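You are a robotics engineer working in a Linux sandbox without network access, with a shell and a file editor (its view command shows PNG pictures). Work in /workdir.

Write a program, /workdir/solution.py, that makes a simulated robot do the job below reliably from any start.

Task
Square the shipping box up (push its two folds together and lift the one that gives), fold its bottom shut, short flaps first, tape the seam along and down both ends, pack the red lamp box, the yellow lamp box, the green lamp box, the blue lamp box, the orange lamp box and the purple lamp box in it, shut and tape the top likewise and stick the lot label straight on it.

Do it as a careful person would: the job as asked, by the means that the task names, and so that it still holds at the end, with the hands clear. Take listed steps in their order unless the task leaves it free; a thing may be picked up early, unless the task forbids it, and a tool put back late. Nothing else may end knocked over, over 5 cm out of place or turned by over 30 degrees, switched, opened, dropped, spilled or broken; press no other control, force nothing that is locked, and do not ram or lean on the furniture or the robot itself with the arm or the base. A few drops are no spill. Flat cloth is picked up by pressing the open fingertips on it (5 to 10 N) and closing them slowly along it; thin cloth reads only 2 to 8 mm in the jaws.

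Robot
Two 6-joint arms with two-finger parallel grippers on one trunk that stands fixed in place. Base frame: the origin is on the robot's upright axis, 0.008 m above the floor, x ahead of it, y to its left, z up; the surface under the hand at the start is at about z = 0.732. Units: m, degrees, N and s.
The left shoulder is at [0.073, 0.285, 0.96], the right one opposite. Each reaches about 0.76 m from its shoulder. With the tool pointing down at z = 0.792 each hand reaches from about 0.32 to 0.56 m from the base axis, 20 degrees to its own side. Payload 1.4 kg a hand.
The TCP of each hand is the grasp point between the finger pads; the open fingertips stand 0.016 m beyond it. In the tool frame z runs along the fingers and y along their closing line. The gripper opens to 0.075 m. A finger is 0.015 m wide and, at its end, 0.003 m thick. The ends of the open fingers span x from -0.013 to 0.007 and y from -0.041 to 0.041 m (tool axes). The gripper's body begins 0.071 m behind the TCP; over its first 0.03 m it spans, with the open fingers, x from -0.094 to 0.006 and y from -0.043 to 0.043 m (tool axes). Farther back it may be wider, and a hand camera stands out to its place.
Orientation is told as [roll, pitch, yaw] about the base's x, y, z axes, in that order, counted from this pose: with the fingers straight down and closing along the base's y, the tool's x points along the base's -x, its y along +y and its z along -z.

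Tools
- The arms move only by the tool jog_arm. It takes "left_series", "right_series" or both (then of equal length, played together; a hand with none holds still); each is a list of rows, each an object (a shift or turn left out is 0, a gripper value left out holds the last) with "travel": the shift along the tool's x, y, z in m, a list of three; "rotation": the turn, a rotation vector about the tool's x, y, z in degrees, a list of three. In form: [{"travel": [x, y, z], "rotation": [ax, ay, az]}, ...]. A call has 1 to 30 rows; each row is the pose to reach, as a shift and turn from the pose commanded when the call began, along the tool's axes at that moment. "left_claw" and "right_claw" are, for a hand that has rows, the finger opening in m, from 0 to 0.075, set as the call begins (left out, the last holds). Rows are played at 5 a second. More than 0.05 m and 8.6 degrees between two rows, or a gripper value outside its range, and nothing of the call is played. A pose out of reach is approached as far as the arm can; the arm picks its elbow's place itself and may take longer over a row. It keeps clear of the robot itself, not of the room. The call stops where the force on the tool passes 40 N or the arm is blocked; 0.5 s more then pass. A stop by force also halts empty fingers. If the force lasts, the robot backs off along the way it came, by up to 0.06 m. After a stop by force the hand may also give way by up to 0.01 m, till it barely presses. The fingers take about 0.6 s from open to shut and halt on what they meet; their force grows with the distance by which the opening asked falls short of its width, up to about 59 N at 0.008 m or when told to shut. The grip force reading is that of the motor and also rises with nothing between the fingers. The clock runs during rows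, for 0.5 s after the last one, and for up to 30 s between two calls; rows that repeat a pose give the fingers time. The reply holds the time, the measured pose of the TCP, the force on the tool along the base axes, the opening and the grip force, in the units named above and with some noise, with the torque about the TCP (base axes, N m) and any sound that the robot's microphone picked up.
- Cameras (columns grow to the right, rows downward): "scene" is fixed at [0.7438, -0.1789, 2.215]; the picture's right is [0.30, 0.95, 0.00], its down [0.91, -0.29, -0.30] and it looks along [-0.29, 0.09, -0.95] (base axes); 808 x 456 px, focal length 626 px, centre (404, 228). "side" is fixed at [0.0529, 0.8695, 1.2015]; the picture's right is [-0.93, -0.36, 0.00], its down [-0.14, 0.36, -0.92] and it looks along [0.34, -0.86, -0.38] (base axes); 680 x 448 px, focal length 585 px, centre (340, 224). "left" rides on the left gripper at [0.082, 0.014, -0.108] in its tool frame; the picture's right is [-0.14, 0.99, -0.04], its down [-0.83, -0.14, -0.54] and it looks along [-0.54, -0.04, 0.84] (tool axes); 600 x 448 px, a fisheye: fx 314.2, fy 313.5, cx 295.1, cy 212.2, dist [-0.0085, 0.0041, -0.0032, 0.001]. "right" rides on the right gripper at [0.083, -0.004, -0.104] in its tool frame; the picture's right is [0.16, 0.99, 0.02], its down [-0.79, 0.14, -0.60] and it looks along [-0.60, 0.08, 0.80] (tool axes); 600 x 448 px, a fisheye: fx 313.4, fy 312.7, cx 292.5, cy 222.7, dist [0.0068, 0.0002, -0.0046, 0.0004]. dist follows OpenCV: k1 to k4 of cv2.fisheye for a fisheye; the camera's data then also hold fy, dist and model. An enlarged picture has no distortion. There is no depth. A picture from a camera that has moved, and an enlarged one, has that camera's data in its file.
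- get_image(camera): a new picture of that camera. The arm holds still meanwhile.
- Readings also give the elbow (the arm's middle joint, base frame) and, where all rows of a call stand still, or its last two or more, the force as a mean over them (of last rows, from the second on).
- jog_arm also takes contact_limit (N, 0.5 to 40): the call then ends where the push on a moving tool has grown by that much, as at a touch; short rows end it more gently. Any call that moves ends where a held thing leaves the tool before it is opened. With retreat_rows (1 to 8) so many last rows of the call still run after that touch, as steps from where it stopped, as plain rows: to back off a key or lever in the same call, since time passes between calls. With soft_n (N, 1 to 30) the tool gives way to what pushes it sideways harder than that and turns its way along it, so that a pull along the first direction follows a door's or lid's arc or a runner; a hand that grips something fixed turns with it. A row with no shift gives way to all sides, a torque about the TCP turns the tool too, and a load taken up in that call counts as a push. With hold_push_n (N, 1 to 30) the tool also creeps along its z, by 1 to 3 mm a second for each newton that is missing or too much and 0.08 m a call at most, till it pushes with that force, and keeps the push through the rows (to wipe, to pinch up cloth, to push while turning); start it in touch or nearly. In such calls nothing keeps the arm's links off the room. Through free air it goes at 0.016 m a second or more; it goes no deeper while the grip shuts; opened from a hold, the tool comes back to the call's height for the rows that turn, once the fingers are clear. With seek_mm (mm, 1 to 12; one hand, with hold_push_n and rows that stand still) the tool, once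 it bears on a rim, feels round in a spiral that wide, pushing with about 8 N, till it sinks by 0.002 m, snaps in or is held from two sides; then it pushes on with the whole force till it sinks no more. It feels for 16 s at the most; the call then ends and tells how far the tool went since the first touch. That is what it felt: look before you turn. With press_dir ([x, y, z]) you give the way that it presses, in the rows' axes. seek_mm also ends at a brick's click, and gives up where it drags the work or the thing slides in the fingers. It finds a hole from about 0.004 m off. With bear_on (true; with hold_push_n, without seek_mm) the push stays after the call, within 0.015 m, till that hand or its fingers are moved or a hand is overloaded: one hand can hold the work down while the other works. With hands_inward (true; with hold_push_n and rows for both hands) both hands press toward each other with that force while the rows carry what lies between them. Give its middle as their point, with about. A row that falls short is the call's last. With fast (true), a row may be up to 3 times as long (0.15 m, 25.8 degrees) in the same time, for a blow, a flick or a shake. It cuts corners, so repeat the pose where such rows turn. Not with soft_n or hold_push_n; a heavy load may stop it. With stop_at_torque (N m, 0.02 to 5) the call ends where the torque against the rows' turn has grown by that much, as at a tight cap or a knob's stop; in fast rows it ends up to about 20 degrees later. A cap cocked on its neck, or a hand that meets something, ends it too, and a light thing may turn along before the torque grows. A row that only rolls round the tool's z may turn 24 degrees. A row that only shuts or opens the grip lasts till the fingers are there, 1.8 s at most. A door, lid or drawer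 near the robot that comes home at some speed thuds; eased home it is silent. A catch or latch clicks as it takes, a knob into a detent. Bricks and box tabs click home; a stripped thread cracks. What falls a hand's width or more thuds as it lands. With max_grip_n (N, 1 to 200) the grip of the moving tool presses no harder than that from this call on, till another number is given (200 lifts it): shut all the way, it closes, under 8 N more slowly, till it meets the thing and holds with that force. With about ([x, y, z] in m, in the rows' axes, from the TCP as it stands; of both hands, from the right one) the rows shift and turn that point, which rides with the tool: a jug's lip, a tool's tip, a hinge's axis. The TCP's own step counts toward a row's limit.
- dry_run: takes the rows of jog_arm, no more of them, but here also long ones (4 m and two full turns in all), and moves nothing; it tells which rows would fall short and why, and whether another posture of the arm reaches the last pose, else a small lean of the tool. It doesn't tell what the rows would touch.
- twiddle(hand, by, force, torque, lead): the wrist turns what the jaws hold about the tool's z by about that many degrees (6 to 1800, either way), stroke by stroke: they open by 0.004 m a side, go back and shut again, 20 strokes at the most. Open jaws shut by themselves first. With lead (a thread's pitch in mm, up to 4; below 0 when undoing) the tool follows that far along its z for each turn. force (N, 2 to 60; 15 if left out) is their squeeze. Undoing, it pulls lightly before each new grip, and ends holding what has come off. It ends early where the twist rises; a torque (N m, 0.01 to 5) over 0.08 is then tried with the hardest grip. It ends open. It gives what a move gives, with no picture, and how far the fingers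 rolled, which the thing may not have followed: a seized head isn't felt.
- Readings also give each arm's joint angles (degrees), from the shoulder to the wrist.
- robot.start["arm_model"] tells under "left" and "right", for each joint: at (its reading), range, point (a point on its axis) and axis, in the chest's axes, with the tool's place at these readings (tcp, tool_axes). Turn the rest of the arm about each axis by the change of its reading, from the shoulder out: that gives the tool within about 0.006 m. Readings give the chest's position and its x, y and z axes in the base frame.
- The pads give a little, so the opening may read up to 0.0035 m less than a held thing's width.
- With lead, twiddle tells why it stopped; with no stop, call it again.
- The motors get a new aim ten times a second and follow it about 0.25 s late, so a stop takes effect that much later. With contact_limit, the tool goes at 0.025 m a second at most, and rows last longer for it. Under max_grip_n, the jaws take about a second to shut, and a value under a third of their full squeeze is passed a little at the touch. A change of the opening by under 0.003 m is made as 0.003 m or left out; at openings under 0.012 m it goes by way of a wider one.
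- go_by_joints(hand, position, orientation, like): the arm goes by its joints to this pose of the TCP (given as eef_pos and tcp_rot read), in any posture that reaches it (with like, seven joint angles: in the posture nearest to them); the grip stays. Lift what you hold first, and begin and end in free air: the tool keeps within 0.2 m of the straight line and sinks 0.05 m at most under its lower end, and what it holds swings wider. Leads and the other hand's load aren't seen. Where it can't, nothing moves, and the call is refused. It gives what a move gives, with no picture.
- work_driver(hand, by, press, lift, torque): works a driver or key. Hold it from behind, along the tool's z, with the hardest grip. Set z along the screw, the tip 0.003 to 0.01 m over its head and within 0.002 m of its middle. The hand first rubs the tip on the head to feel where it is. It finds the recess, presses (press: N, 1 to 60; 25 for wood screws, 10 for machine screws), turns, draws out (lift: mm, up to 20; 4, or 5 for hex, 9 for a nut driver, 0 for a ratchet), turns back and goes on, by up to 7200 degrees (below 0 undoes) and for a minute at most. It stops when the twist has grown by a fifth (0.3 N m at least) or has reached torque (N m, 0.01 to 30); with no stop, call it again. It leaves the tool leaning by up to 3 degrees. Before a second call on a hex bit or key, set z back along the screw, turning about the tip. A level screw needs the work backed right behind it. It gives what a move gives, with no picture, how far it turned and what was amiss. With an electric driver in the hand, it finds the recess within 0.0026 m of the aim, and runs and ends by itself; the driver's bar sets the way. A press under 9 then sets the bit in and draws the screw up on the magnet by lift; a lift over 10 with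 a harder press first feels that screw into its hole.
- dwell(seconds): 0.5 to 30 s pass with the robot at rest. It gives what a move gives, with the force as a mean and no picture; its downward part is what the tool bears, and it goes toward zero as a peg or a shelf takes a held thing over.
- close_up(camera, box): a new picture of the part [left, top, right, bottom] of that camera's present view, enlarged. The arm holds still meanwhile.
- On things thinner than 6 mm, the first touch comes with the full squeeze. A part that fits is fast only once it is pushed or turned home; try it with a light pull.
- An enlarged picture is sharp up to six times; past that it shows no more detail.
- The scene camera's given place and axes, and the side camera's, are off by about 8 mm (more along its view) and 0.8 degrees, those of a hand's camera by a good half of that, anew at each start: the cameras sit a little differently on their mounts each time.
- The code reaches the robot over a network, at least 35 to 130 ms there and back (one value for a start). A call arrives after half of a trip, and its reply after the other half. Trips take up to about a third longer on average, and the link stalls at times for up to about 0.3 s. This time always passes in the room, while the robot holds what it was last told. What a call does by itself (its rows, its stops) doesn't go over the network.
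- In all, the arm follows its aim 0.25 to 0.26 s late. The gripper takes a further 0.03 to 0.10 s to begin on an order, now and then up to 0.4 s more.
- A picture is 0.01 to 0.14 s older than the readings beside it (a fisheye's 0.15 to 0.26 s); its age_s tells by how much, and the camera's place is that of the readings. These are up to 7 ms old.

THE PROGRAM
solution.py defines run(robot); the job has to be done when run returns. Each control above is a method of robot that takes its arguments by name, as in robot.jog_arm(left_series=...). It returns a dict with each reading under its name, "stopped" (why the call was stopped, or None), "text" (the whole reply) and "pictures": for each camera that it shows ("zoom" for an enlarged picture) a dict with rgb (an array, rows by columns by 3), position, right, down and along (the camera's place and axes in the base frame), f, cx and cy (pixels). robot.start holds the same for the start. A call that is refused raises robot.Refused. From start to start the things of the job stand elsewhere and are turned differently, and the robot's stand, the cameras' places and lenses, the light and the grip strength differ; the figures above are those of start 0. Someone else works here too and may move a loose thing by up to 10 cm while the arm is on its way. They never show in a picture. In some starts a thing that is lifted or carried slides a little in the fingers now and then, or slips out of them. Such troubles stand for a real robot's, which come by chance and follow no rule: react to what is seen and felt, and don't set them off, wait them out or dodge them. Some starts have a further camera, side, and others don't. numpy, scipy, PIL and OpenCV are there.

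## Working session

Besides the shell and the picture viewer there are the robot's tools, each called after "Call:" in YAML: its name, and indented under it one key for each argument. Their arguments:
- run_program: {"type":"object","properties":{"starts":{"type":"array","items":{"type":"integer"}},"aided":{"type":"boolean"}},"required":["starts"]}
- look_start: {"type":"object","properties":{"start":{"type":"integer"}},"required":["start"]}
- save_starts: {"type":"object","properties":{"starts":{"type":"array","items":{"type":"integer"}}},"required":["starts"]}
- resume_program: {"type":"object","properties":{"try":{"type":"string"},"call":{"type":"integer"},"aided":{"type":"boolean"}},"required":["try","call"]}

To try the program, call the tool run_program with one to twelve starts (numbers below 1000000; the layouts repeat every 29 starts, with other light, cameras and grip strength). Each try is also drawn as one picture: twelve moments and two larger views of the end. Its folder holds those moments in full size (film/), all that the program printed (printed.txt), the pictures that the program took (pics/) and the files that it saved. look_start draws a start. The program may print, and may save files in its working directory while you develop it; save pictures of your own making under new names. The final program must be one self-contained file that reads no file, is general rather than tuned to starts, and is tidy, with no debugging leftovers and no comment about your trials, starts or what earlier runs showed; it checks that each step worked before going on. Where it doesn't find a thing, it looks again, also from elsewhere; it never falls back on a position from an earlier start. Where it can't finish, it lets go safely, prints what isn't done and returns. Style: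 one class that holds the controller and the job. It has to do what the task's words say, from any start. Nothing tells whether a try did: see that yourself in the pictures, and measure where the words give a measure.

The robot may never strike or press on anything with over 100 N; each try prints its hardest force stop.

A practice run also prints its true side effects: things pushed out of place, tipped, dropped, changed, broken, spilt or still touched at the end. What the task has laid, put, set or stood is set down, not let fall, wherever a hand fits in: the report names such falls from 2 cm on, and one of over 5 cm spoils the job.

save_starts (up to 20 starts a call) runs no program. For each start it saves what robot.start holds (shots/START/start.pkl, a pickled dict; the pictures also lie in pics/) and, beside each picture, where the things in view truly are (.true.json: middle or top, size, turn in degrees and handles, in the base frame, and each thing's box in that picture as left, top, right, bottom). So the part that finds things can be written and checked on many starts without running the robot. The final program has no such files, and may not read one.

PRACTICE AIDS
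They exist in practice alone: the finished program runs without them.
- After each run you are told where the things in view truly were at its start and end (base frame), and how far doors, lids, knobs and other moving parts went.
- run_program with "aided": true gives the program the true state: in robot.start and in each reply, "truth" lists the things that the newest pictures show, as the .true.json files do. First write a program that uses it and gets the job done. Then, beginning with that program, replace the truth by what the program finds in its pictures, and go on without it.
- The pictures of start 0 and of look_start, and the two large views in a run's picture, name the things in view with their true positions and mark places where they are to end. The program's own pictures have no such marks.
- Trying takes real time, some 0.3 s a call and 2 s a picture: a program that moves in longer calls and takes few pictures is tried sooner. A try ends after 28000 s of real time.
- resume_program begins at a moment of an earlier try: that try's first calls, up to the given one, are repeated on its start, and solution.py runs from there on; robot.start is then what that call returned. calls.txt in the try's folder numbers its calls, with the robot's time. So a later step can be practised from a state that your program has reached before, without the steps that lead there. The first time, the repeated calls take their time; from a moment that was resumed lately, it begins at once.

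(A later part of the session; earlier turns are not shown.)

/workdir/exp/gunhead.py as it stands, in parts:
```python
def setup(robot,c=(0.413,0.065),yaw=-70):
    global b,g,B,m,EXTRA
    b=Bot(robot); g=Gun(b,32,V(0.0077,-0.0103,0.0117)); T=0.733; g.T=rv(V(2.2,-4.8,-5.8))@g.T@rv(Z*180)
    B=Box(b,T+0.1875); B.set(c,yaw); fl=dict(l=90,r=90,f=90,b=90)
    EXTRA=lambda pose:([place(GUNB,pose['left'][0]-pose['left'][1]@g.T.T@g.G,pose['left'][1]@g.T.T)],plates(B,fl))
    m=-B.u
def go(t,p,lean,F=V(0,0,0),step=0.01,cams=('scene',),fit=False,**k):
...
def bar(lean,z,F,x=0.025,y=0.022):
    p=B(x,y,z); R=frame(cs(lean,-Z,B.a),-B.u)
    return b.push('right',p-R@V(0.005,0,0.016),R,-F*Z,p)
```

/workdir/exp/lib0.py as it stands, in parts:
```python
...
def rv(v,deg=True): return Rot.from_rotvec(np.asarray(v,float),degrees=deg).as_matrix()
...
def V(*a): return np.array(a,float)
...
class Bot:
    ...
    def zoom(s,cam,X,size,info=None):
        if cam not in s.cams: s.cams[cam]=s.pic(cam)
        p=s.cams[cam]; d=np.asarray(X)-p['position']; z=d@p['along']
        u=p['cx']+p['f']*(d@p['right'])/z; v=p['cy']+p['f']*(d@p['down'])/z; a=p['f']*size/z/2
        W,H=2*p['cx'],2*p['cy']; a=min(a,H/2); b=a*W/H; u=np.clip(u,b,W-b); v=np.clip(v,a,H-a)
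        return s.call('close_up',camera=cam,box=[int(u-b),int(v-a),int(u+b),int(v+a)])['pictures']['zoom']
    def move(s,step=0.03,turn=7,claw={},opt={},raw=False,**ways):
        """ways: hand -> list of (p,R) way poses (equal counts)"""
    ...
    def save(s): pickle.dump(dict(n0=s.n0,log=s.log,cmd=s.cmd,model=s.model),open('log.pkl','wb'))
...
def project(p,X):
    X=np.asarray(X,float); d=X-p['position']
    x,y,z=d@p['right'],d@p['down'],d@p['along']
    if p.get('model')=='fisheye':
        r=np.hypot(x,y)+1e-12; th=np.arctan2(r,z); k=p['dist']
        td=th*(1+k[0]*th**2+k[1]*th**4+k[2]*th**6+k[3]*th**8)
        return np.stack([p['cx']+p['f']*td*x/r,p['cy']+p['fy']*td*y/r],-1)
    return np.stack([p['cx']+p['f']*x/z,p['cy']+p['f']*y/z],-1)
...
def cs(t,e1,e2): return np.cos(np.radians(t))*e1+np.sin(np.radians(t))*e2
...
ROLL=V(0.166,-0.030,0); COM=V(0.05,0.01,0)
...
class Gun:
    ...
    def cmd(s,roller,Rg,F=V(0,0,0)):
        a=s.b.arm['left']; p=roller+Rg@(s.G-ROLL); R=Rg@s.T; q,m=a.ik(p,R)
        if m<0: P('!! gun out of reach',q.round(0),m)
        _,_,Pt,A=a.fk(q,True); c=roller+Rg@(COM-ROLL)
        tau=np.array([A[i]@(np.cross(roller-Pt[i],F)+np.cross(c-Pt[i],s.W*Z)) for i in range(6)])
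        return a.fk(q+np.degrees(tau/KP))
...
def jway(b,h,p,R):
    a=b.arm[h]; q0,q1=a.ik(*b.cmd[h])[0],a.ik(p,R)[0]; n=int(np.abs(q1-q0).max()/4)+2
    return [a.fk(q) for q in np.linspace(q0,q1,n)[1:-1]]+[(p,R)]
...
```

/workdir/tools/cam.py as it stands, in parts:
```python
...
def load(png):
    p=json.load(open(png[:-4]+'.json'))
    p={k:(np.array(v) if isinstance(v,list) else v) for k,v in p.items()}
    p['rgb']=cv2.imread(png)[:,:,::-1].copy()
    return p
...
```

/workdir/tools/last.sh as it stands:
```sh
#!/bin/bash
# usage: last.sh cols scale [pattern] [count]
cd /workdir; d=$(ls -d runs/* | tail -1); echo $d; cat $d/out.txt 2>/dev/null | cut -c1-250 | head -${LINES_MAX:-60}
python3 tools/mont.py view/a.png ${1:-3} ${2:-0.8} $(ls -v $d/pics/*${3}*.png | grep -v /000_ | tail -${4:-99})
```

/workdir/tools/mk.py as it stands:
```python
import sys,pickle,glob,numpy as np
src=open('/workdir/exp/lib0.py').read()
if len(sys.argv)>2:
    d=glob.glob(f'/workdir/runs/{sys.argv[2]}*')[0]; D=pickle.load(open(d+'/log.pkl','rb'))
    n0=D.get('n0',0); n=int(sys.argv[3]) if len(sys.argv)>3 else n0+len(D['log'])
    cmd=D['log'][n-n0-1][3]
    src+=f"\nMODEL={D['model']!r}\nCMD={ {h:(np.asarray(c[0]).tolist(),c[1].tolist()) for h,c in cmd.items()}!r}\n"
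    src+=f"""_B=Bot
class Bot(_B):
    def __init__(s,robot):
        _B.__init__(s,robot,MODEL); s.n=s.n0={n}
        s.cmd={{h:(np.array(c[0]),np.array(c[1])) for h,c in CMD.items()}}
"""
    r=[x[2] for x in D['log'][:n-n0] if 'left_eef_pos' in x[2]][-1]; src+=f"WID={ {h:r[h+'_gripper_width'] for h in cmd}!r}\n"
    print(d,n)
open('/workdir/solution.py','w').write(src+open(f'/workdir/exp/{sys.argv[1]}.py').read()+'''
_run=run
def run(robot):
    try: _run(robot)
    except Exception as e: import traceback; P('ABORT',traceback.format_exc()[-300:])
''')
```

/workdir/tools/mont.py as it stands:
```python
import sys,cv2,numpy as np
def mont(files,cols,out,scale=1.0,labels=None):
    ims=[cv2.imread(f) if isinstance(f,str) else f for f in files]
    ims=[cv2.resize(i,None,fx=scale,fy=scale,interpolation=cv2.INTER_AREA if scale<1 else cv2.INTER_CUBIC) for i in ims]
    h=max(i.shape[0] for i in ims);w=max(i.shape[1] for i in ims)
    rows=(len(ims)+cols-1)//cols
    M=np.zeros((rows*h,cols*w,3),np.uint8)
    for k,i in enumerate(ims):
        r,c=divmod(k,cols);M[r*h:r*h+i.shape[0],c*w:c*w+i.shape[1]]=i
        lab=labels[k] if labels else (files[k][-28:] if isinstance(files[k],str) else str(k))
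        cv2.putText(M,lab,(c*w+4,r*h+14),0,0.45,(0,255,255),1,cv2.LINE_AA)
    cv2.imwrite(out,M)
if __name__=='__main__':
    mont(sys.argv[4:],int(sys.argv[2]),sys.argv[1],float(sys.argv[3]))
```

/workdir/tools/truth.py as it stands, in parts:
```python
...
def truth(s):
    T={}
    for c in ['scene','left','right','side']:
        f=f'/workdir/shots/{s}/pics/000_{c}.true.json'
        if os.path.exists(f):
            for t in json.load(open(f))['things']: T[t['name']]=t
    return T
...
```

```bash
cd /workdir && tools/last.sh 4 0.6 zoom | grep -v '^  \['
```

```text
runs/064_start3
172 fit roller [-0.1525  0.0012 -0.0408] true [-0.1674  0.0199 -0.0413] [4. 4. 1.] F [ 1.5 -0.1 -1.4] []
173 near roller [-0.1387  0.0023 -0.0449] true [-0.1389  0.0012 -0.0461] [ 0.   0.8 -0.1] F [-1.6 -1.2 -5.9] []
174 wall roller [-0.1215  0.0033 -0.0409] true [-0.1212 -0.0003 -0.0421] [ 1.1  0.8 -2.4] F [-7.2 -0.2 -1.8] ['heard: rip']
175 wall roller [-0.1218  0.0003 -0.0216] true [-0.1223 -0.0038 -0.0237] [ 1.1  1.3 -2.9] F [-2.9 -1.  -5.7] ['heard: rip']
177 off roller [-0.1532  0.0192 -0.0228] true [-0.1526  0.0173 -0.0243] [-0.9 -0.  -1. ] F [ 0.5 -3.1 -7.1] []
178 near roller [-0.139   0.0053 -0.0447] true [-0.1366 -0.0042 -0.0487] [ 1.1  2.4 -2.7] F [ 1.1 -0.3 -2.2] []
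179 wall roller [-0.1236  0.0033 -0.0423] true [-0.1233 -0.0043 -0.0473] [ 2.1  2.8 -3.1] F [-6.   1.2 -4.5] ['heard: rip']
180 wall roller [-0.1234  0.0023 -0.0226] true [-0.1236 -0.0061 -0.0277] [ 1.1  3.  -2.7] F [-3.9 -0.4 -5.2] ['heard: rip']
182 off roller [-0.1533  0.0223 -0.0201] true [-0.1552  0.0186 -0.0227] [ 0.1  1.  -1.3] F [-1.1 -0.3 -6.2] []
!! gun out of reach [-50.   1. 179. -69.  21.  61.] -3.820094991435269
!! out of reach left 11 12 [-50.   1. 178. -70.  20.  62.] -3.4
183 near roller [-0.1402 -0.0045 -0.0532] true [-0.134  -0.0169 -0.0618] [-0.7  5.3 -6.6] F [-0.5 -0.8 -1. ] []
!! gun out of reach [-45.   4. 181. -77.  26.  65.] -5.978993953668123
!! out of reach left 2 3 [-44.   4. 181. -78.  21.  67.] -6.1
184 wall roller [-0.1294 -0.0079 -0.0601] true [-0.1252 -0.0169 -0.071 ] [-1.5  8.4 -7.5] F [-4.4 -0.3 -4.5] []
!! gun out of reach [-45. -18. 179. -54.  26.  65.] -3.756365463354655
!! out of reach left 2 3 [-44. -18. 179. -55.  21.  68.] -3.5
185 wall roller [-0.1293  0.0006 -0.0348] true [-0.1255 -0.0097 -0.0438] [ 0.4  7.6 -5.1] F [-4.6  0.7 -2.9] ['heard: rip']
187 off roller [-0.1535  0.0219 -0.0212] true [-0.1546  0.0144 -0.0267] [ 1.1  2.6 -2.7] F [-0.9  0.2 -6. ] []
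```

View /workdir/view/a.png

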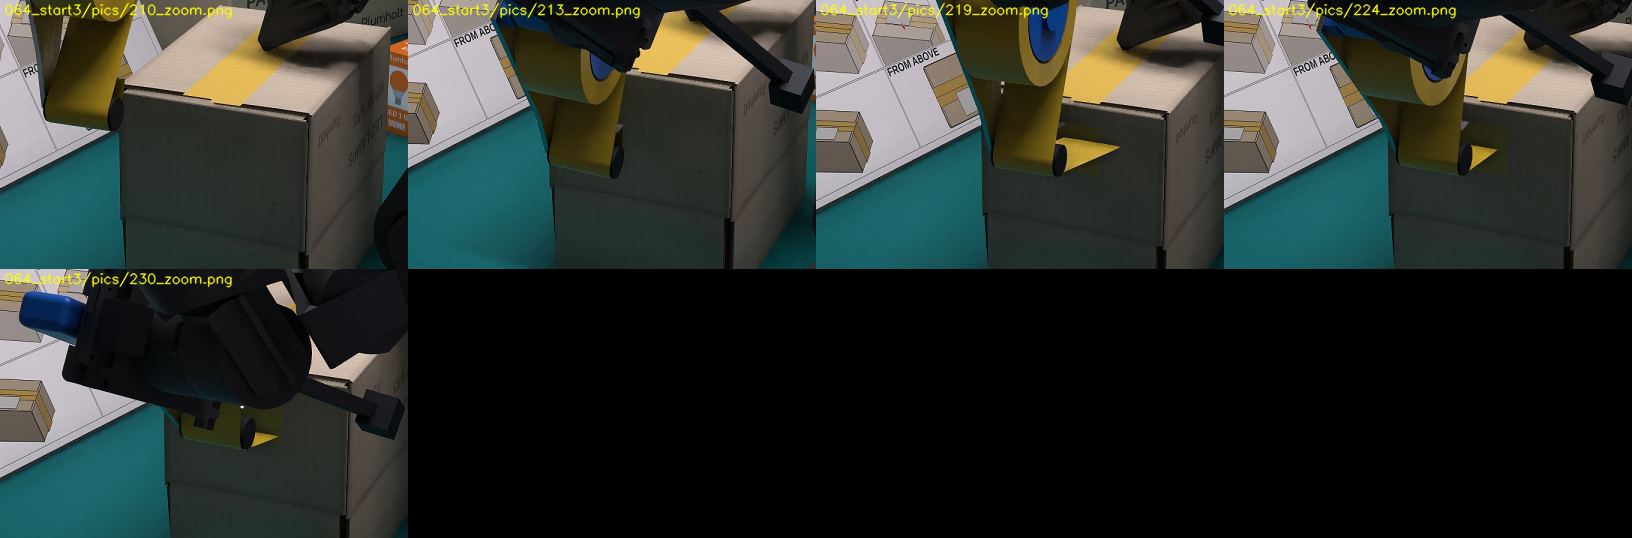

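```bash
cd /workdir; cat exp/e36.py; cat exp/e13.py; cat exp/e35.py
```

```text
def setup(robot,c=(0.418,0.035),yaw=-71):
    global b,g,B,m,EXTRA
    b=Bot(robot); g=Gun(b,32,V(-0.0265,0,-0.004)); T=0.733; g.T=g.T@rv(Z*180)
    B=Box(b,T+0.1875); B.set(c,yaw); fl=dict(l=90,r=90,f=90,b=90)
    EXTRA=lambda pose:([place(GUNB,pose['left'][0]-pose['left'][1]@g.T.T@g.G,pose['left'][1]@g.T.T)],plates(B,fl))
    m=-B.u
def go(t,p,lean,F=V(0,0,0),step=0.01,cams=('scene',),fit=False,**k):
    b.move(left=g.cmd(p,gunR(m,lean),F),step=step,turn=4,**k); r,Rg=g.now(); tx=b.r['text']
    for c in cams: b.zoom(c,p,0.2)
    tr=b.truth.get('blue tape gun'); tr=guntruth(tr,Rg) if tr else (r,Rg)
    P(b.n,t,'roller',B.loc(r),'true',B.loc(tr[0]),np.round(B.M@tov(tr[1]@gunR(m,lean).T),1),'F',(B.M@b.r['left_ft_force']).round(1),[l for l in tx.split('\n') if 'sound' in l.lower() or 'heard' in l.lower()])
    if cams: short(b)
    if fit: gunfit(g)
    b.save(); t=b.truth.get('shipping box inside')
    if t and b.robot.__class__.__name__!='Fake':
        if np.linalg.norm(V(*t['top'])[:2]-B.c[:2])>0.025: raise SystemError('moved')
        B.set(t['top'],t['yaw'])
def bar(lean,z,F,x=0.025,y=0.022):
    p=B(x,y,z); R=frame(cs(lean,-Z,B.a),-B.u)
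    return b.push('right',p-R@V(0.005,0,0.016),R,-F*Z,p)
def run(robot):
    setup(robot); T0=g.T
    b.move(right=[bar(80,0.002,14,-0.05),bar(80,0.002,17,-0.02)],step=0.012); B.look()
    gx=cs(5,X,Y); H=V(0.3548,0.319,0.762)+0.036*gx-0.006*Z; g1=Gun(b,20,g.G); R=rv(Z*3)@g1.T
    b.move(left=jway(b,'left',H+0.2*Z,R)+[(H+0.08*Z,R)],claw={'left':0.05}); b.move(left=(H,R),step=0.015); b.grip('left',0)
    def at(G,yaw,w=4): g1.W=w; Rg=rv(Z*yaw); return g1.cmd(G+Rg@(ROLL-g1.G),Rg)
    H2=V(0.40,0.40,H[2])
    b.move(left=[at(H+0.04*Z,3),at(H2+0.04*Z,-52),at(H2+0.005*Z,-52),at(H2,-52,0)],step=0.015); b.grip('left',0.05); b.move(left=at(H2+0.06*Z,-52,0))
    b.move(left=jway(b,'left',V(0.33,0.42,1.0),rpy(0,-10,30))); b.zoom('scene',H2,0.5); t=b.truth.get('blue tape gun',dict(yaw=-52,handles=[H2])); P(t)
    gx=cs(t['yaw'],X,Y); H=V(*t['handles'][0])+0.036*gx-0.006*Z; R=rv(Z*(t['yaw']-1))@g.T
    if robot.__class__.__name__=='Fake': H=H2; R=rv(Z*-52)@g.T
    b.move(left=jway(b,'left',V(0.40,0.40,0.98),R)+[(H+0.08*Z,R)],claw={'left':0.05}); b.move(left=(H,R),step=0.015); b.grip('left',0); b.show('grip',['left'])
    b.move(left=[(H+0.06*Z,R),(V(0.40,0.40,0.98),R)])
    b.move(left=jway(b,'left',*g.cmd(B(-0.15,0.10,0.08),gunR(m,40))))
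    b.move(left=[g.cmd(B(0.0,0.10,0.06),gunR(m,35)),g.cmd(B(0.15,0.08,0.04),gunR(m,35))])
    go('above',B(0.16,0,0.0),25,step=0.02,cams=('scene','side'),fit=True); P(g.G,tov(g.T@T0.T)); b.pic('left'); b.save()
def run(robot):
    b=Bot(robot); T=0.733
    yaw=-88; u=cs(yaw,X,Y); a=np.cross(Z,u); K=V(0.472,0.0565,0.888)-0.0555*a   # crease of the upper flap
    def hand(K,yaw,pitch,back=0.028,skew=12,side=0.0):
        u=cs(yaw,X,Y); a=np.cross(Z,u); d=cs(-pitch,a,Z)
        return tip(K-back*d+side*u,frame(cs(skew,d,u),np.cross(u,d)))
    def look(): b.zoom('side',V(0.44,0.03,0.87),0.4); short(b)
    l,r=b.cmd['left'],b.cmd['right']
    b.move(left=[(l[0]+V(0,0.03,0.2),l[1])],right=[(V(0.33,-0.3,0.95),rpy(0,-10,0))],claw={'left':0.05})
    b.move(left=jway(b,'left',*hand(K+0.08*Z,yaw,25,0.1)))
    b.move(left=[hand(K-0.075*a,yaw,15)]); look()
    b.move(left=[hand(K,yaw,15)],step=0.015); look()
    b.grip('left',0); look()
    yaw2=-55; a2=np.cross(Z,cs(yaw2,X,Y)); E=V(0.42,0.03,T)-0.075*a2
    def Kof(phi): return E+0.239*cs(phi+38.9,-a2,Z)
    b.move(left=[hand(K+0.07*Z,yaw,55),hand(Kof(48)+0.03*Z,yaw2,95)],step=0.012,turn=6); look()
    b.move(left=[hand(Kof(p),yaw2,np.interp(p,[55,90],[95,90])) for p in(60,70)],step=0.01,turn=5); look(); b.move(left=[hand(Kof(p),yaw2,90) for p in(80,90)],step=0.01,turn=5); look()
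    b.grip('left',0.04); b.move(left=[hand(Kof(90),yaw2,90,0.11)]); look()
    b.save()
def run(robot):
    b=Bot(robot); T=0.733
    B=Box(b,T+0.1875); B.set((0.438,0.03),-59); fl=dict(l=0,r=0,f=0,b=0)
    global EXTRA; EXTRA=lambda pose:([],plates(B,fl))
    c0=V(0.412,0.055,B.top)
    def look(cam='side'):
        B.look(cam); b.save()
        if np.linalg.norm(B.c-c0)>0.05: raise SystemError('moved')
    def pin(r,sk=40): return tip(B(-0.02,0.077,r),frame(-cs(sk,Z,-B.u),B.a))
    b.move(left=jway(b,'left',*pin(0.1))+[pin(0.05)],claw={'left':0.04}); b.grip('left',0)
    B.set(c0,-72); b.move(left=pin(0.05),step=0.01,turn=3); b.grip('left',0.04); b.move(left=pin(0.11))
    b.move(left=jway(b,'left',V(0.3,0.33,1.1),rpy(0,-25,0))); look()
    F=Flap(b,B,'right','r',32,0,25)
    b.move(right=jway(b,'right',*F.edge(0,0,0.04)),claw={'right':0})
    fl['r']=108; b.move(right=[F.edge(0,0,0.005),F.edge(5,10),F.edge(15,13),F.edge(30,9),F.edge(45,7.5),F.edge(62,7.5),F.face(78,8,45),F.face(92,8,60),F.face(108,8,68)],step=0.01); look()
    fl['r']=55; b.move(right=[F.face(75,3,68),F.face(55,0,65,sk=25),F.face(45,0,60,0.01,sk=30),F.face(45,0,60,0.06,sk=35)],step=0.015)
    def ori(t): return rv(B.u*22)@frame(cs(t,-Z,-B.u),np.cross(cs(t,-Z,-B.u),cs(t,-B.u,Z)))
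    def edge(al,F,up=0):
        E=B(-0.112,0,-0.004+up)+0.075*cs(al,Z,B.u); R=ori(25)
        return b.push('right',E-R@V(-0.026,0,-0.006),R,-F*cs(10,Z,-B.u),E)
    def both(z,t,F,x=0,du=0,da=0):
        p=B(-0.055+du,-0.003+da,z); R=ori(t)
        return b.push('right',p-R@V(-0.008,0,0.016),R,-F*Z,B(x,-0.005,z))
    b.move(right=jway(b,'right',*edge(0,0,0.04)))
    fl.update(l=95,r=95); b.move(right=[edge(0,0,0.005),edge(5,6.5),edge(15,8.4),edge(30,5.8),edge(45,4.8),edge(60,4.8),both(0.008,27,4,-0.055),both(-0.008,32,5.5,-0.04),both(-0.008,41,8,-0.012)],step=0.01,turn=4); look()
    F=Flap(b,B,'left','b',55,-0.068)
    b.move(left=jway(b,'left',*F.edge(0,0,0.04)),claw={'left':0})
    fl['b']=48; b.move(left=[F.edge(0,0,0.005),F.edge(5,10),F.edge(15,15),F.edge(30,13),F.edge(48,11)],step=0.01); look()
    fl['b']=68; b.move(right=[both(0,41,0),both(0.03,41,0,0,0.012,-0.012),both(0.1,41,0,0,0.08,-0.035)],left=[F.edge(50,12),F.edge(55,12),F.edge(62,12)],step=0.015); look()
    fl['b']=90; b.move(left=[F.edge(72,11),F.face(85,9,35,sk=52),F.face(92,9,48,sk=48)],step=0.008); look()
    def bar(lean,z,F,x=0.025):
        p=B(x,0.022,z); R=frame(cs(lean,-Z,B.a),-B.u)
        return b.push('right',p-R@V(0.005,0,0.016),R,-F*Z,p)
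    b.move(right=jway(b,'right',*bar(35,0.1,0,0.04)),claw={'right':0.02})
    b.move(right=[bar(26,0.04,0),bar(20,0.004,0),bar(20,0.002,11)],step=0.012)
    b.move(left=[F.face(90,0,48,sk=48),F.face(80,0,45,0.02,sk=50),F.edge(20,0,0.05)],step=0.015); look()
    F=Flap(b,B,'left','f',55,-0.068,25)
    b.move(left=jway(b,'left',*F.edge(0,0,0.04)))
    fl['f']=90; b.move(left=[F.edge(0,0,0.005),F.edge(5,10),F.edge(15,15),F.edge(30,13),F.edge(45,11),F.edge(65,10),F.face(80,9,42,sk=52),F.face(92,9,55,sk=48)],step=0.01); look()
    b.move(right=[bar(x,0.002,11) for x in(35,50,65,80)],step=0.015,turn=6)
    b.move(left=[F.face(90,0,55,sk=48),F.face(80,0,55,0.02,sk=48),F.face(80,0,55,0.1,sk=48)],right=[bar(80,0.002,17)]*3,step=0.015)
    b.move(left=jway(b,'left',V(0.3,0.33,1.1),rpy(0,-25,0)))
    b.move(right=[bar(80,0.002,17,-0.03),bar(80,0.002,17,-0.01)],step=0.012); look()
```

```bash
cd /workdir && cat exp/e7.py exp/e12.py; cat tools/truth.py tools/cam.py; python3 - <<'E'
import sys; sys.path.insert(0,'tools'); import truth as T
for k,v in T.truth(3).items(): print(k,{a:b for a,b in v.items() if a not in('name','box')})
E
```

```text
def run(robot):
    b=Bot(robot)
    t=b.truth['shipping box inside']; yaw=t['yaw']; u=cs(yaw,X,Y); a=np.cross(Z,u)
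    c=V(*t['top'])+0.049*a; c[2]=b.truth['red lamp box']['foot_top_z'][0]
    def ori(tilt,lean=8): return rv(u*lean)@rv(a*tilt)@frame(-Z,-u)
    def look(): b.zoom('side',c+0.1*Z+0.05*u,0.4); short(b)
    L=c-0.125*u; Rr=c+0.272*u
    b.move(left=tip(L+0.15*Z,ori(-22)),right=tip(Rr+0.15*Z,ori(3,15)),claw={'left':0,'right':0})
    b.move(left=tip(L-0.008*Z,ori(-22)),right=tip(Rr-0.008*Z,ori(3)),step=0.015)
    zl,zr=tp(b,'left')[2],tp(b,'right')[2]; P(c,zl,zr)
    L=c-0.111*u; L[2]=zl; Rr[2]=zr+0.008; goal=Rr.copy()
    for i in range(4):
        b.move(left=b.push('left',*tip(L,ori(-22)),-4*Z+2*u,L),right=tip(goal,ori(3)),step=0.005)
        e=Rr[2]-tp(b,'right')[2]; P('servo',e); goal[2]+=0.7*e
        if abs(e)<0.001: break
    def hold(L,Rr,tl,tr,f,lean,down=3):
        d=unit(Rr-L); return b.push('left',*tip(L,ori(-tl,lean[0])),f*d-down*Z,L),b.push('right',*tip(Rr,ori(tr,lean[1])),-f*d,Rr)
    def play(W,**k): b.move(left=[w[0] for w in W],right=[w[1] for w in W],**k); D=np.linalg.norm(tp(b,'left')-tp(b,'right')); P(b.n,round(D,4),tp(b,'left'),tp(b,'right'),b.r['left_ft_force'],b.r['right_ft_force']); return D
    Rr=L+0.372*u; Rr[2]=zr+0.008
    play([hold(L,Rr,22,3,5,(8,8))],step=0.006)
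    L,Rr=tp(b,'left'),tp(b,'right'); D0=np.linalg.norm(Rr-L); u=unit((Rr-L)*[1,1,0]); Rr=L+D0*cs(9,u,Z)
    D0=play([hold(L,Rr,28,15,6,(8,15))],step=0.008,turn=3)
    for f in [9,12,15,18,21,24,27]:
        D=play([hold(L,Rr,28,15,f,(8,15))],step=0.008,turn=3)
        if D<D0-0.006: break
        D0=D
    P('gave at',f); look()
    H=L+0.223*u+0.003*Z
    def W(th,ph): return hold(H+0.222*cs(180-ph,u,Z)-0.003*Z,H+0.149*cs(th,u,Z),np.interp(ph,[0,15],[28,40]),np.interp(th,[25,90],[15,45]),np.interp(th,[25,60],[6,3]),(np.interp(ph,[0,45],[8,20]),np.interp(th,[25,90],[15,25])),3 if ph==0 else 0)
    for ths in [(25,30,40,50),(60,70,80,88)]: play([W(t,0) for t in ths],step=0.01,turn=4); look()
    for phs in [(5,10,20),(30,40),(30,20,10,0)]: play([W(88,p) for p in phs],step=0.01,turn=4); look()
    b.move(left=tip(L-0.02*u+0.03*Z,ori(-28)),right=tip(H+0.15*Z+0.06*u,ori(45,25)),step=0.01); look()
    b.save()
def run(robot):
    b=Bot(robot); T=0.733
    L=V(0.4657,0.175,0.7294); u=unit(V(0.4815,-0.1902,0.7294)-L); a=np.cross(Z,u)
    def ori(tilt,lean,u=u): return rv(u*lean)@rv(np.cross(Z,u)*tilt)@frame(-Z,-u)
    def hold(L,Rr,tl,tr,f,lean,down=3):
        d=unit(Rr-L); return b.push('left',*tip(L,ori(-tl,lean[0])),f*d-down*Z,L),b.push('right',*tip(Rr,ori(tr,lean[1])),-f*d,Rr)
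    def play(W,**k): b.move(left=[w[0] for w in W],right=[w[1] for w in W],**k); D=np.linalg.norm(tp(b,'left')-tp(b,'right')); P(b.n,round(D,4),tp(b,'left'),tp(b,'right'),b.r['left_ft_force'],b.r['right_ft_force']); return D
    def look(): b.zoom('side',V(0.44,0.03,0.87),0.4); short(b)
    H=L+0.223*u+0.003*Z
    def W(th,ph): return hold(H+0.222*cs(180-ph,u,Z)-0.003*Z,H+0.149*cs(th,u,Z),np.interp(ph,[0,15,40,55],[28,40,40,45]),np.interp(th,[25,90],[15,45])+np.interp(ph,[40,60],[0,5]),np.interp(th,[25,60],[6,3]),(np.interp(ph,[0,45],[8,20]),np.interp(th,[25,90],[15,25])),3 if ph==0 else 0)
    for phs in [(45,50),(55,)]: play([W(88,p) for p in phs],step=0.01,turn=4); look()
    b.call('dwell',seconds=6); look()
    for phs in [(50,40,30,20,10,0)]: play([W(88,p) for p in phs],step=0.01,turn=4); look()
    b.move(left=tip(L-0.02*u+0.03*Z,ori(-28,8)),right=tip(H+0.15*Z+0.06*u,ori(45,25)),step=0.01); look()
    b.call('dwell',seconds=6); look()
    b.save()
import json,pickle,numpy as np,os
def truth(s):
    T={}
    for c in ['scene','left','right','side']:
        f=f'/workdir/shots/{s}/pics/000_{c}.true.json'
        if os.path.exists(f):
            for t in json.load(open(f))['things']: T[t['name']]=t
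    return T
def start(s): return pickle.load(open(f'/workdir/shots/{s}/start.pkl','rb'))
import numpy as np, cv2, json
def load(png):
    p=json.load(open(png[:-4]+'.json'))
    p={k:(np.array(v) if isinstance(v,list) else v) for k,v in p.items()}
    p['rgb']=cv2.imread(png)[:,:,::-1].copy()
    return p
def project(p,X):
    X=np.asarray(X,float); d=X-p['position']
    x,y,z=d@p['right'],d@p['down'],d@p['along']
    if p.get('model')=='fisheye':
        r=np.hypot(x,y)+1e-12; th=np.arctan2(r,z); k=p['dist']
        td=th*(1+k[0]*th**2+k[1]*th**4+k[2]*th**6+k[3]*th**8)
        return np.stack([p['cx']+p['f']*td*x/r,p['cy']+p['fy']*td*y/r],-1)
    return np.stack([p['cx']+p['f']*x/z,p['cy']+p['f']*y/z],-1)
def ray(p,uv):
    uv=np.asarray(uv,float)
    a=(uv[...,0]-p['cx'])/p['f']; b=(uv[...,1]-p['cy'])/p.get('fy',p['f'])
    if p.get('model')=='fisheye':
        td=np.hypot(a,b)+1e-12; th=td.copy(); k=p['dist']
        for _ in range(8): th=td/(1+k[0]*th**2+k[1]*th**4+k[2]*th**6+k[3]*th**8)
        a,b,c=a/td*np.sin(th),b/td*np.sin(th),np.cos(th)
    else: c=np.ones_like(a)
    d=a[...,None]*p['right']+b[...,None]*p['down']+c[...,None]*p['along']
    return d/np.linalg.norm(d,axis=-1,keepdims=True)
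def onz(p,uv,z):
    d=ray(p,uv); return p['position']+d*((z-p['position'][2])/d[...,2])[...,None]
def topview(p,z,x0=0.15,x1=0.95,y0=-0.75,y1=0.8,res=0.003):
    xs=np.arange(x1,x0,-res); ys=np.arange(y1,y0,-res)
    G=np.stack(list(np.meshgrid(xs,ys,indexing='ij'))+[np.full((len(xs),len(ys)),z)],-1)
    uv=project(p,G).astype(np.float32)
    return cv2.remap(p['rgb'],uv[...,0],uv[...,1],cv2.INTER_LINEAR)
shipping box {'centre': [0.472, 0.069, 0.735], 'size': [0.22, 0.111, 0.004], 'yaw': -88.0, 'tilt': 0, 'foot_top_z': [0.733, 0.736]}
red lamp box {'centre': [0.316, -0.224, 0.777], 'size': [0.046, 0.046, 0.088], 'yaw': 42.0, 'tilt': 0, 'foot_top_z': [0.733, 0.821]}
shipping box inside {'top': [0.423, 0.068, 0.811], 'size': [0.208, 0.138], 'yaw': -88.0}
yellow lamp box {'centre': [0.383, -0.257, 0.777], 'size': [0.046, 0.046, 0.088], 'yaw': -160.0, 'tilt': 0, 'foot_top_z': [0.733, 0.821]}
green lamp box {'centre': [0.384, -0.418, 0.777], 'size': [0.046, 0.046, 0.088], 'yaw': -133.0, 'tilt': 0, 'foot_top_z': [0.733, 0.821]}
blue lamp box {'centre': [0.371, -0.509, 0.777], 'size': [0.046, 0.046, 0.088], 'yaw': 38.0, 'tilt': 0, 'foot_top_z': [0.733, 0.821]}
orange lamp box {'centre': [0.493, -0.281, 0.777], 'size': [0.046, 0.046, 0.088], 'yaw': 177.0, 'tilt': 0, 'foot_top_z': [0.733, 0.821]}
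purple lamp box {'centre': [0.378, -0.332, 0.777], 'size': [0.046, 0.046, 0.088], 'yaw': -2.0, 'tilt': 0, 'foot_top_z': [0.733, 0.821]}
lot label {'centre': [0.499, 0.501, 0.808], 'size': [0.06, 0.09, 0.0], 'yaw': -67.0, 'tilt': 0, 'foot_top_z': [0.807, 0.809]}
shipping box front bottom flap {'centre': [0.379, 0.066, 0.735], 'handles': [[0.348, 0.101, 0.735]], 'moves': 'turns', 'axis': [-0.03, 1.0, 0.0], 'pivot': [0.417, 0.067, 0.735], 'now': 0.0, 'shut_open': [90.0, 0.0]}
shipping box back bottom flap {'centre': [0.383, -0.083, 0.744], 'handles': [[0.354, -0.12, 0.744]], 'moves': 'turns', 'axis': [0.03, -1.0, 0.0], 'pivot': [0.421, -0.082, 0.744], 'now': 0.0, 'shut_open': [90.0, 0.0]}
shipping box left bottom flap {'centre': [0.382, 0.102, 0.741], 'handles': [[0.352, 0.077, 0.742]], 'moves': 'turns', 'axis': [0.03, -1.0, 0.03], 'pivot': [0.42, 0.103, 0.741], 'now': 0.0, 'shut_open': [90.0, 0.0]}
shipping box back wall {'centre': [0.477, -0.081, 0.744], 'moves': 'turns', 'axis': [-1.0, -0.03, 0.0], 'pivot': [0.48, -0.191, 0.742], 'now': 178.0, 'shut_open': [90.0, 0.0]}
shipping box left wall {'centre': [0.471, 0.104, 0.741], 'moves': 'turns', 'axis': [-1.0, -0.03, 0.0], 'pivot': [0.474, 0.029, 0.742], 'now': 2.0, 'shut_open': [90.0, 0.0]}
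shipping box back top flap {'centre': [0.57, -0.078, 0.744], 'handles': [[0.6, -0.077, 0.744]], 'moves': 'turns', 'axis': [-0.03, 1.0, 0.0], 'pivot': [0.532, -0.079, 0.744], 'now': 0.0, 'shut_open': [90.0, 0.0]}
shipping box left top flap {'centre': [0.561, 0.107, 0.741], 'handles': [[0.591, 0.107, 0.741]], 'moves': 'turns', 'axis': [-0.03, 1.0, -0.03], 'pivot': [0.523, 0.106, 0.741], 'now': 0.0, 'shut_open': [90.0, 0.0]}
```

```bash
cd /workdir && cat exp/gunhead.py > exp/e43.py && cat >> exp/e43.py <<'E'
def run(robot):
    setup(robot,(0.409,0.064)); S=('side',)
    go('fit',B(-0.09,0,0.018),42,-6*Z,cams=S,fit=True)
    b.move(right=[bar(70,0.04,0,0.02,-0.08),bar(60,0.03,0,0.01,0),bar(60,0.002,0,0.01,0),bar(60,0.002,17,0.01,0)],step=0.015)
    go('roll',B(-0.10,0,0.019),45,-2*Z,cams=())
    go('edge',B(-0.118,0,0.014),50,-1*Z-1*m,cams=())
    go('wall',B(-0.122,0,-0.008),52,-1*m,cams=())
    for z in(-0.008,-0.003,0.002,-0.01,-0.02,-0.03,-0.04,-0.05,-0.06,-0.07): go('wall',B(-0.121,0,z),52,-5*m,cams=())
    go('off',B(-0.15,0,-0.07),45,cams=S)
    for x in(-0.17,-0.19,-0.21,-0.23):
        go('off',B(x,0.03,-0.07),40,cams=())
        if 'snap' in b.r['text']: break
    go('off',B(-0.19,0.06,0.03),25,cams=S)
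    b.move(right=[bar(60,0.002,0,0.01,0),bar(60,0.06,0,0.01,0)])
    def at(G,yaw,w=4): g.W=w; Rg=rv(Z*yaw); return g.cmd(G+Rg@(ROLL-V(-0.0265,0,-0.004)),Rg)
    H2=V(0.50,0.45,0.756)
    b.move(left=jway(b,'left',*at(V(0.42,0.42,0.98),-52)))
    b.move(left=[at(V(0.42,0.43,0.85),-52)]); b.zoom('scene',V(0.42,0.3,0.8),0.7); b.save()
E
python3 tools/mk.py e43 061 145 && python3 tools/dry.py 3 | head -30
```

```text
/workdir/runs/061_start3 145
1 arms 76 lamps 220 margin 40 33 box -18 76 [ 11. -43. 135.  31.  96.  42.] [ 75.  13. 142. -55. 145.   8.]
3 arms 42 lamps 150 margin 40 34 box -18 -24 [ 11. -43. 135.  31.  96.  42.] [ 54.  23. 118.  11. 115.  18.]
4 arms 83 lamps 150 margin 39 57 box -14 -18 [  3. -47. 136.  23.  86.  43.] [ 54.  23. 118.  11. 115.  18.]
5 arms 95 lamps 150 margin 33 57 box 24 -18 [-12. -51. 142.  19.  69.  42.] [ 54.  23. 118.  11. 115.  18.]
6 arms 102 lamps 150 margin 26 57 box 13 -18 [-17. -53. 149.  13.  63.  43.] [ 54.  23. 118.  11. 115.  18.]
7 arms 77 lamps 150 margin 26 57 box 19 -18 [-16. -53. 149.  12.  59.  45.] [ 54.  23. 118.  11. 115.  18.]
8 arms 78 lamps 150 margin 27 57 box 31 -18 [-16. -53. 148.  13.  59.  45.] [ 54.  23. 118.  11. 115.  18.]
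9 arms 79 lamps 150 margin 28 57 box 36 -18 [-16. -53. 147.  14.  59.  45.] [ 54.  23. 118.  11. 115.  18.]
10 arms 76 lamps 150 margin 26 57 box 24 -18 [-16. -53. 149.  12.  59.  45.] [ 54.  23. 118.  11. 115.  18.]
11 arms 74 lamps 150 margin 23 57 box 14 -18 [-16. -53. 152.  10.  59.  45.] [ 54.  23. 118.  11. 115.  18.]
12 arms 73 lamps 150 margin 21 57 box 4 -18 [-16. -53. 154.   8.  59.  45.] [ 54.  23. 118.  11. 115.  18.]
13 arms 73 lamps 150 margin 19 57 box -6 -18 [-16. -53. 156.   6.  59.  45.] [ 54.  23. 118.  11. 115.  18.]
14 arms 73 lamps 150 margin 16 57 box -14 -18 [-16. -53. 159.   3.  59.  45.] [ 54.  23. 118.  11. 115.  18.]
15 arms 74 lamps 150 margin 14 57 box -22 -18 [-16. -53. 161.   1.  59.  45.] [ 54.  23. 118.  11. 115.  18.]
16 arms 77 lamps 150 margin 12 57 box -32 -18 [-16. -52. 163.  -2.  59.  45.] [ 54.  23. 118.  11. 115.  18.]
17 arms 91 lamps 150 margin 14 57 box -29 -18 [-18. -53. 157.   8.  66.  35.] [ 54.  23. 118.  11. 115.  18.]
19 arms 133 lamps 150 margin 20 57 box 19 -18 [-18. -43. 150.   6.  69.  30.] [ 54.  23. 118.  11. 115.  18.]
20 arms 160 lamps 150 margin 25 57 box 41 -18 [-25. -42. 150.   8.  62.  26.] [ 54.  23. 118.  11. 115.  18.]
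21 arms 175 lamps 150 margin 25 57 box 63 -18 [-33. -41. 149.  10.  56.  21.] [ 54.  23. 118.  11. 115.  18.]
22 arms 191 lamps 150 margin 27 57 box 84 -18 [-39. -38. 148.  13.  50.  17.] [ 54.  23. 118.  11. 115.  18.]
23 arms 183 lamps 150 margin 29 57 box 70 -18 [ -4. -29. 113.  33.  89.  24.] [ 54.  23. 118.  11. 115.  18.]
25 arms 122 lamps 156 margin 55 57 box 77 -18 [ -4. -29. 113.  33.  89.  24.] [ 54.  13. 105.   7. 119.  18.]
26 arms 110 lamps 216 margin 21 59 box 22 71 [-34.  18.  92.  67.  49.  88.] [ 54.  13. 105.   7. 119.  18.]
27 arms 201 lamps 216 margin 27 59 box 84 71 [-35.  29. 107.  41.  49.  86.] [ 54.  13. 105.   7. 119.  18.]
```

Call:
resume_program:
  try: "061_start3"
  call: 145
  aided: true

```text
start 3: the program ran to its end; ended at 283 s after 30 calls; force stops 0; side effects: sc gun is still touched; picture: runs/065_start3/film.png
truly, at the start (base frame, m): shipping box middle [0.472, 0.069, 0.735], turned -88.0 degrees; red lamp box middle [0.316, -0.224, 0.777], turned 42.0 degrees; shipping box inside top [0.423, 0.068, 0.811], turned -88.0 degrees; yellow lamp box middle [0.383, -0.257, 0.777], turned -160.0 degrees; green lamp box middle [0.384, -0.418, 0.777], turned -133.0 degrees; blue lamp box middle [0.371, -0.509, 0.777], turned 38.0 degrees; orange lamp box middle [0.493, -0.281, 0.777], turned 177.0 degrees; purple lamp box middle [0.378, -0.332, 0.777], turned -2.0 degrees; lot label middle [0.499, 0.501, 0.808], turned -67.0 degrees; shipping box front bottom flap middle [0.379, 0.066, 0.735], turned to 0.0 degrees (shut 90.0, open 0.0); shipping box back bottom flap middle [0.383, -0.083, 0.744], turned to 0.0 degrees (shut 90.0, open 0.0); shipping box left bottom flap middle [0.382, 0.102, 0.741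], turned to 0.0 degrees (shut 90.0, open 0.0); shipping box back wall middle [0.477, -0.081, 0.744], turned to 178.0 degrees (shut 90.0, open 0.0); shipping box left wall middle [0.471, 0.104, 0.741], turned to 2.0 degrees (shut 90.0, open 0.0); shipping box back top flap middle [0.57, -0.078, 0.744], turned to 0.0 degrees (shut 90.0, open 0.0); shipping box left top flap middle [0.561, 0.107, 0.741], turned to 0.0 degrees (shut 90.0, open 0.0)
truly, at the end (base frame, m): shipping box middle [0.341, 0.038, 0.864], turned -70.0 degrees; red lamp box middle [0.316, -0.224, 0.777], turned 42.0 degrees; shipping box inside top [0.413, 0.065, 0.914], turned -70.0 degrees; yellow lamp box middle [0.383, -0.257, 0.777], turned -160.0 degrees; green lamp box middle [0.384, -0.418, 0.777], turned -133.0 degrees; blue lamp box middle [0.371, -0.509, 0.777], turned 38.0 degrees; orange lamp box middle [0.493, -0.281, 0.777], turned 177.0 degrees; purple lamp box middle [0.378, -0.332, 0.777], turned -2.0 degrees; lot label middle [0.499, 0.501, 0.808], turned -67.0 degrees; shipping box front bottom flap middle [0.376, 0.051, 0.92], turned to 90.3 degrees (shut 90.0, open 0.0); blue tape gun middle [0.463, 0.384, 0.851], turned -57.0 degrees; shipping box back bottom flap middle [0.451, 0.072, 0.92], turned to 90.3 degrees (shut 90.0, open 0.0); shipping box right bottom flap middle [0.441, -0.007, 0.916], turned to 90.0 degrees (shut 90.0, open 0.0); shipping box left bottom flap middle [0.387, 0.131, 0.916], turned to 90.0 degrees (shut 90.0, open 0.0); shipping box back wall middle [0.487, 0.086, 0.864], turned to 92.4 degrees (shut 90.0, open 0.0); shipping box right wall middle [0.453, -0.043, 0.864], turned to 87.6 degrees (shut 90.0, open 0.0)
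truly, parts that move: shipping box front bottom flap turns from 90 (shut) to 0 (open) degrees: 0 at the start, 0 to 90.3 on the way, 90.3 at the end; shipping box back bottom flap turns from 90 (shut) to 0 (open) degrees: 0 at the start, 0 to 90.3 on the way, 90.3 at the end; shipping box left bottom flap turns from 90 (shut) to 0 (open) degrees: 0 at the start, 0 to 90 on the way, 90 at the end; shipping box back wall turns from 90 (shut) to 0 (open) degrees: 178 at the start, 92.4 to 178 on the way, 92.4 at the end; shipping box left wall turns from 90 (shut) to 0 (open) degrees: 2 at the start, 2 to 87.6 on the way, 87.6 at the end; shipping box back top flap turns from 90 (shut) to 0 (open) degrees: 0 at the start, 0 to 0 on the way, 0 at the end; shipping box left top flap turns from 90 (shut) to 0 (open) degrees: 0 at the start, 0 to 0 on the way, 0 at the end; shipping box right bottom flap turns from 90 (shut) to 0 (open) degrees: 90 at the start, 90 to 90 on the way, 90 at the end
```

```bash
cd /workdir && tools/last.sh 3 0.8 zoom 3 | grep -v '^  \['
```

```text
runs/065_start3
148 fit roller [-0.0919 -0.0031  0.0144] true [-0.0969  0.0125  0.0209] [2.9 1.3 0.8] F [3.  0.7 5. ] []
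150 roll roller [-0.1012  0.0063  0.0234] true [-0.1035  0.0061  0.0204] [ 1.   0.8 -0.1] F [ 1.6 -2.2 -4.3] []
151 edge roller [-0.118  -0.0041  0.0084] true [-0.1221 -0.0033  0.0029] [-1.   1.8 -1.2] F [ 0.6  0.7 -2.6] []
152 wall roller [-0.1193 -0.0035 -0.0059] true [-0.1245 -0.0035 -0.0127] [-0.   2.  -1.8] F [-0.  -0.1 -3.1] []
153 wall roller [-0.1144 -0.0054 -0.0035] true [-0.1214 -0.0041 -0.0107] [ 1.1  1.3 -2.9] F [-2.9  1.  -2.8] []
154 wall roller [-0.1147 -0.0058 -0.0006] true [-0.1214 -0.0041 -0.0077] [ 1.1  1.3 -2.9] F [-2.1 -0.6 -4.6] []
155 wall roller [-0.1153 -0.0041  0.0047] true [-0.1235 -0.0028 -0.0036] [ 1.   2.  -2.5] F [-3.6 -0.8 -5.1] []
156 wall roller [-0.1143 -0.0026 -0.0011] true [-0.1218 -0.0006 -0.0091] [ 1.1  1.5 -2. ] F [-4.6  2.3 -2.2] []
157 wall roller [-0.1142 -0.0018 -0.0121] true [-0.1218 -0.0006 -0.0201] [ 1.1  1.5 -2. ] F [-3.3  2.1 -2.8] []
158 wall roller [-0.1144 -0.0024 -0.0206] true [-0.1231 -0.0005 -0.0296] [ 1.1  2.  -2. ] F [-1.5 -0.9 -6.9] []
159 wall roller [-0.1146 -0.0031 -0.0307] true [-0.1216 -0.0019 -0.0387] [ 1.1  1.3 -2.9] F [-2.   1.2 -1.2] []
160 wall roller [-0.1156 -0.0021 -0.041 ] true [-0.1228 -0.0016 -0.0493] [ 1.   1.6 -2.8] F [-3.7 -0.2 -2.5] []
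161 wall roller [-0.1153 -0.0021 -0.0505] true [-0.1237 -0.0005 -0.0596] [ 1.   2.  -2.5] F [-3.  -0.7 -2.8] []
162 wall roller [-0.1155 -0.0014 -0.0602] true [-0.1225  0.0007 -0.0683] [ 1.1  1.6 -2.3] F [-0.8 -0.2 -1.8] []
164 off roller [-0.1506 -0.0004 -0.0718] true [-0.1592  0.0038 -0.0793] [ 0.1  2.4 -0.3] F [-0.9  1.3 -4. ] ['heard: snap']
165 off roller [-0.1708  0.026  -0.0732] true [-0.1799  0.031  -0.0803] [ 0.   1.9 -1. ] F [-0.3 -1.9 -5.1] []
166 off roller [-0.1924  0.0301 -0.0723] true [-0.2059  0.0358 -0.0804] [ 0.9  3.4 -1. ] F [ 1.6 -2.6 -5.5] []
167 off roller [-0.2124  0.0308 -0.0722] true [-0.2273  0.0363 -0.0816] [ 1.1  3.5 -1.4] F [ 2.7 -0.8 -5. ] []
168 off roller [-0.232   0.0311 -0.0719] true [-0.249   0.0373 -0.082 ] [ 1.   3.8 -0.4] F [ 1.5 -2.3 -6.6] []
170 off roller [-0.1925  0.0591  0.0271] true [-0.2061  0.0648  0.0227] [-0.1  2.1  0.3] F [-1.  -2.2 -6.6] []
```

View /workdir/view/a.png

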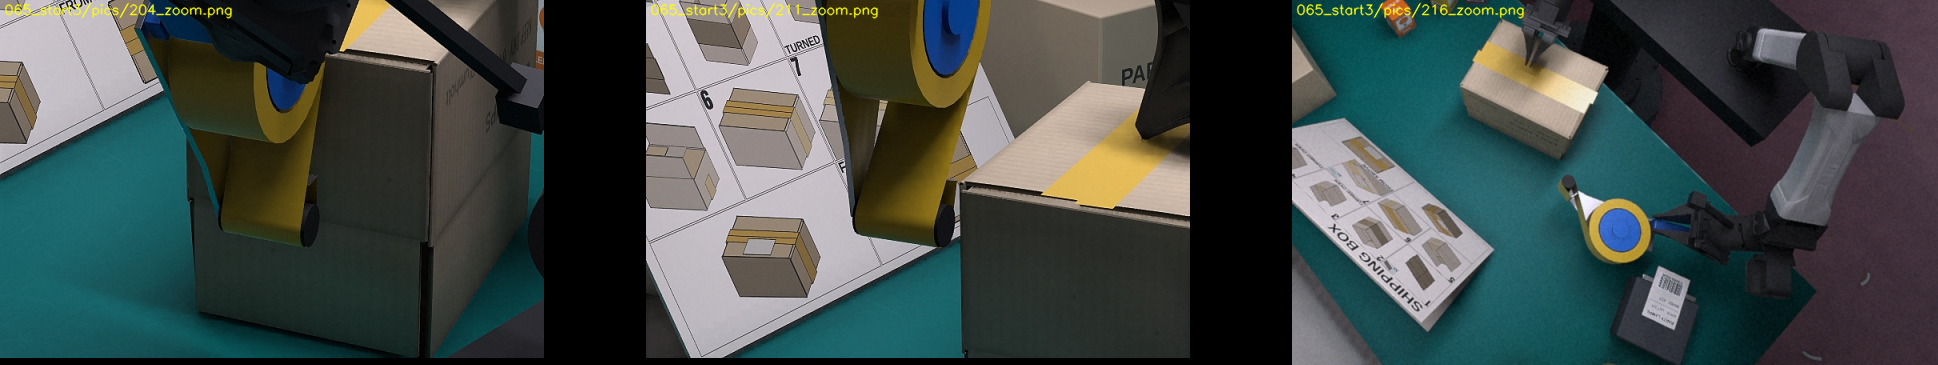

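```bash
cd /workdir; cat > /tmp/w.py <<'E'
import sys; sys.path[:0]=['/workdir/tools','/workdir/exp']
import cam,cv2,numpy as np
from lib0 import cs,X,Y,Z,V
def rect(f,o,e1,e2,r1,r2,res=0.0004,g=1):
    p=cam.load(f); a=np.arange(*r1,res); b=np.arange(*r2,res)
    G=o+a[None,:,None]*e1+b[:,None,None]*e2; uv=cam.project(p,G).astype(np.float32)
    im=cv2.remap(p['rgb'],uv[...,0],uv[...,1],cv2.INTER_LINEAR)[:,:,::-1]; im=np.clip(im*float(g),0,255).astype(np.uint8).copy()
    for t in np.arange(np.ceil(r2[0]*100),r2[1]*100): y=int((t/100-r2[0])/res); cv2.line(im,(0,y),(8,y),(0,0,255)); cv2.putText(im,'%d'%t,(10,y+4),0,0.35,(0,0,255))
    return im
u=cs(-70,X,Y); a=np.cross(Z,u); c=V(0.412,0.065,0.9205)
A=rect('runs/064_start3/pics/219_zoom.png',c-0.114*u,-a,-Z,(-0.09,0.09),(-0.02,0.13),g=3)
B=rect('runs/064_start3/pics/224_zoom.png',c-0.114*u,-a,-Z,(-0.09,0.09),(-0.02,0.13),g=3)
C=rect('runs/062_start3/pics/211_right.png',c+0.114*u,a,-Z,(-0.09,0.09),(-0.02,0.13),g=3)
D=rect('runs/063_start3/pics/209_zoom.png',c+0.002*Z,-a,-u,(-0.09,0.09),(-0.15,0.15),res=0.0008)
cv2.imwrite('view/a.png',np.hstack([A[:375],B[:375],C[:375],D[:375]]))
E
python3 /tmp/w.py; python3 - <<'E'
import pickle,glob
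for r in ['057','058','059','060','061','063','065']:
    try: D=pickle.load(open(glob.glob(f'/workdir/runs/{r}*/log.pkl')[0],'rb'))
    except Exception: continue
    print(r,[(D['n0']+i+1,x[2].get('heard'),x[2].get('clock')) for i,x in enumerate(D['log']) if x[2].get('heard')])
E
```

```text
057 [(121, 'rip', 221.4), (127, 'rip', 225.1)]
058 []
059 []
060 []
061 [(131, 'rip', 236.3), (138, 'rip', 240.2), (141, 'rip, rip', 242.1), (143, 'rip', 243.7)]
063 [(163, 'snap', 261.4)]
065 [(163, 'snap', 264.0)]
```

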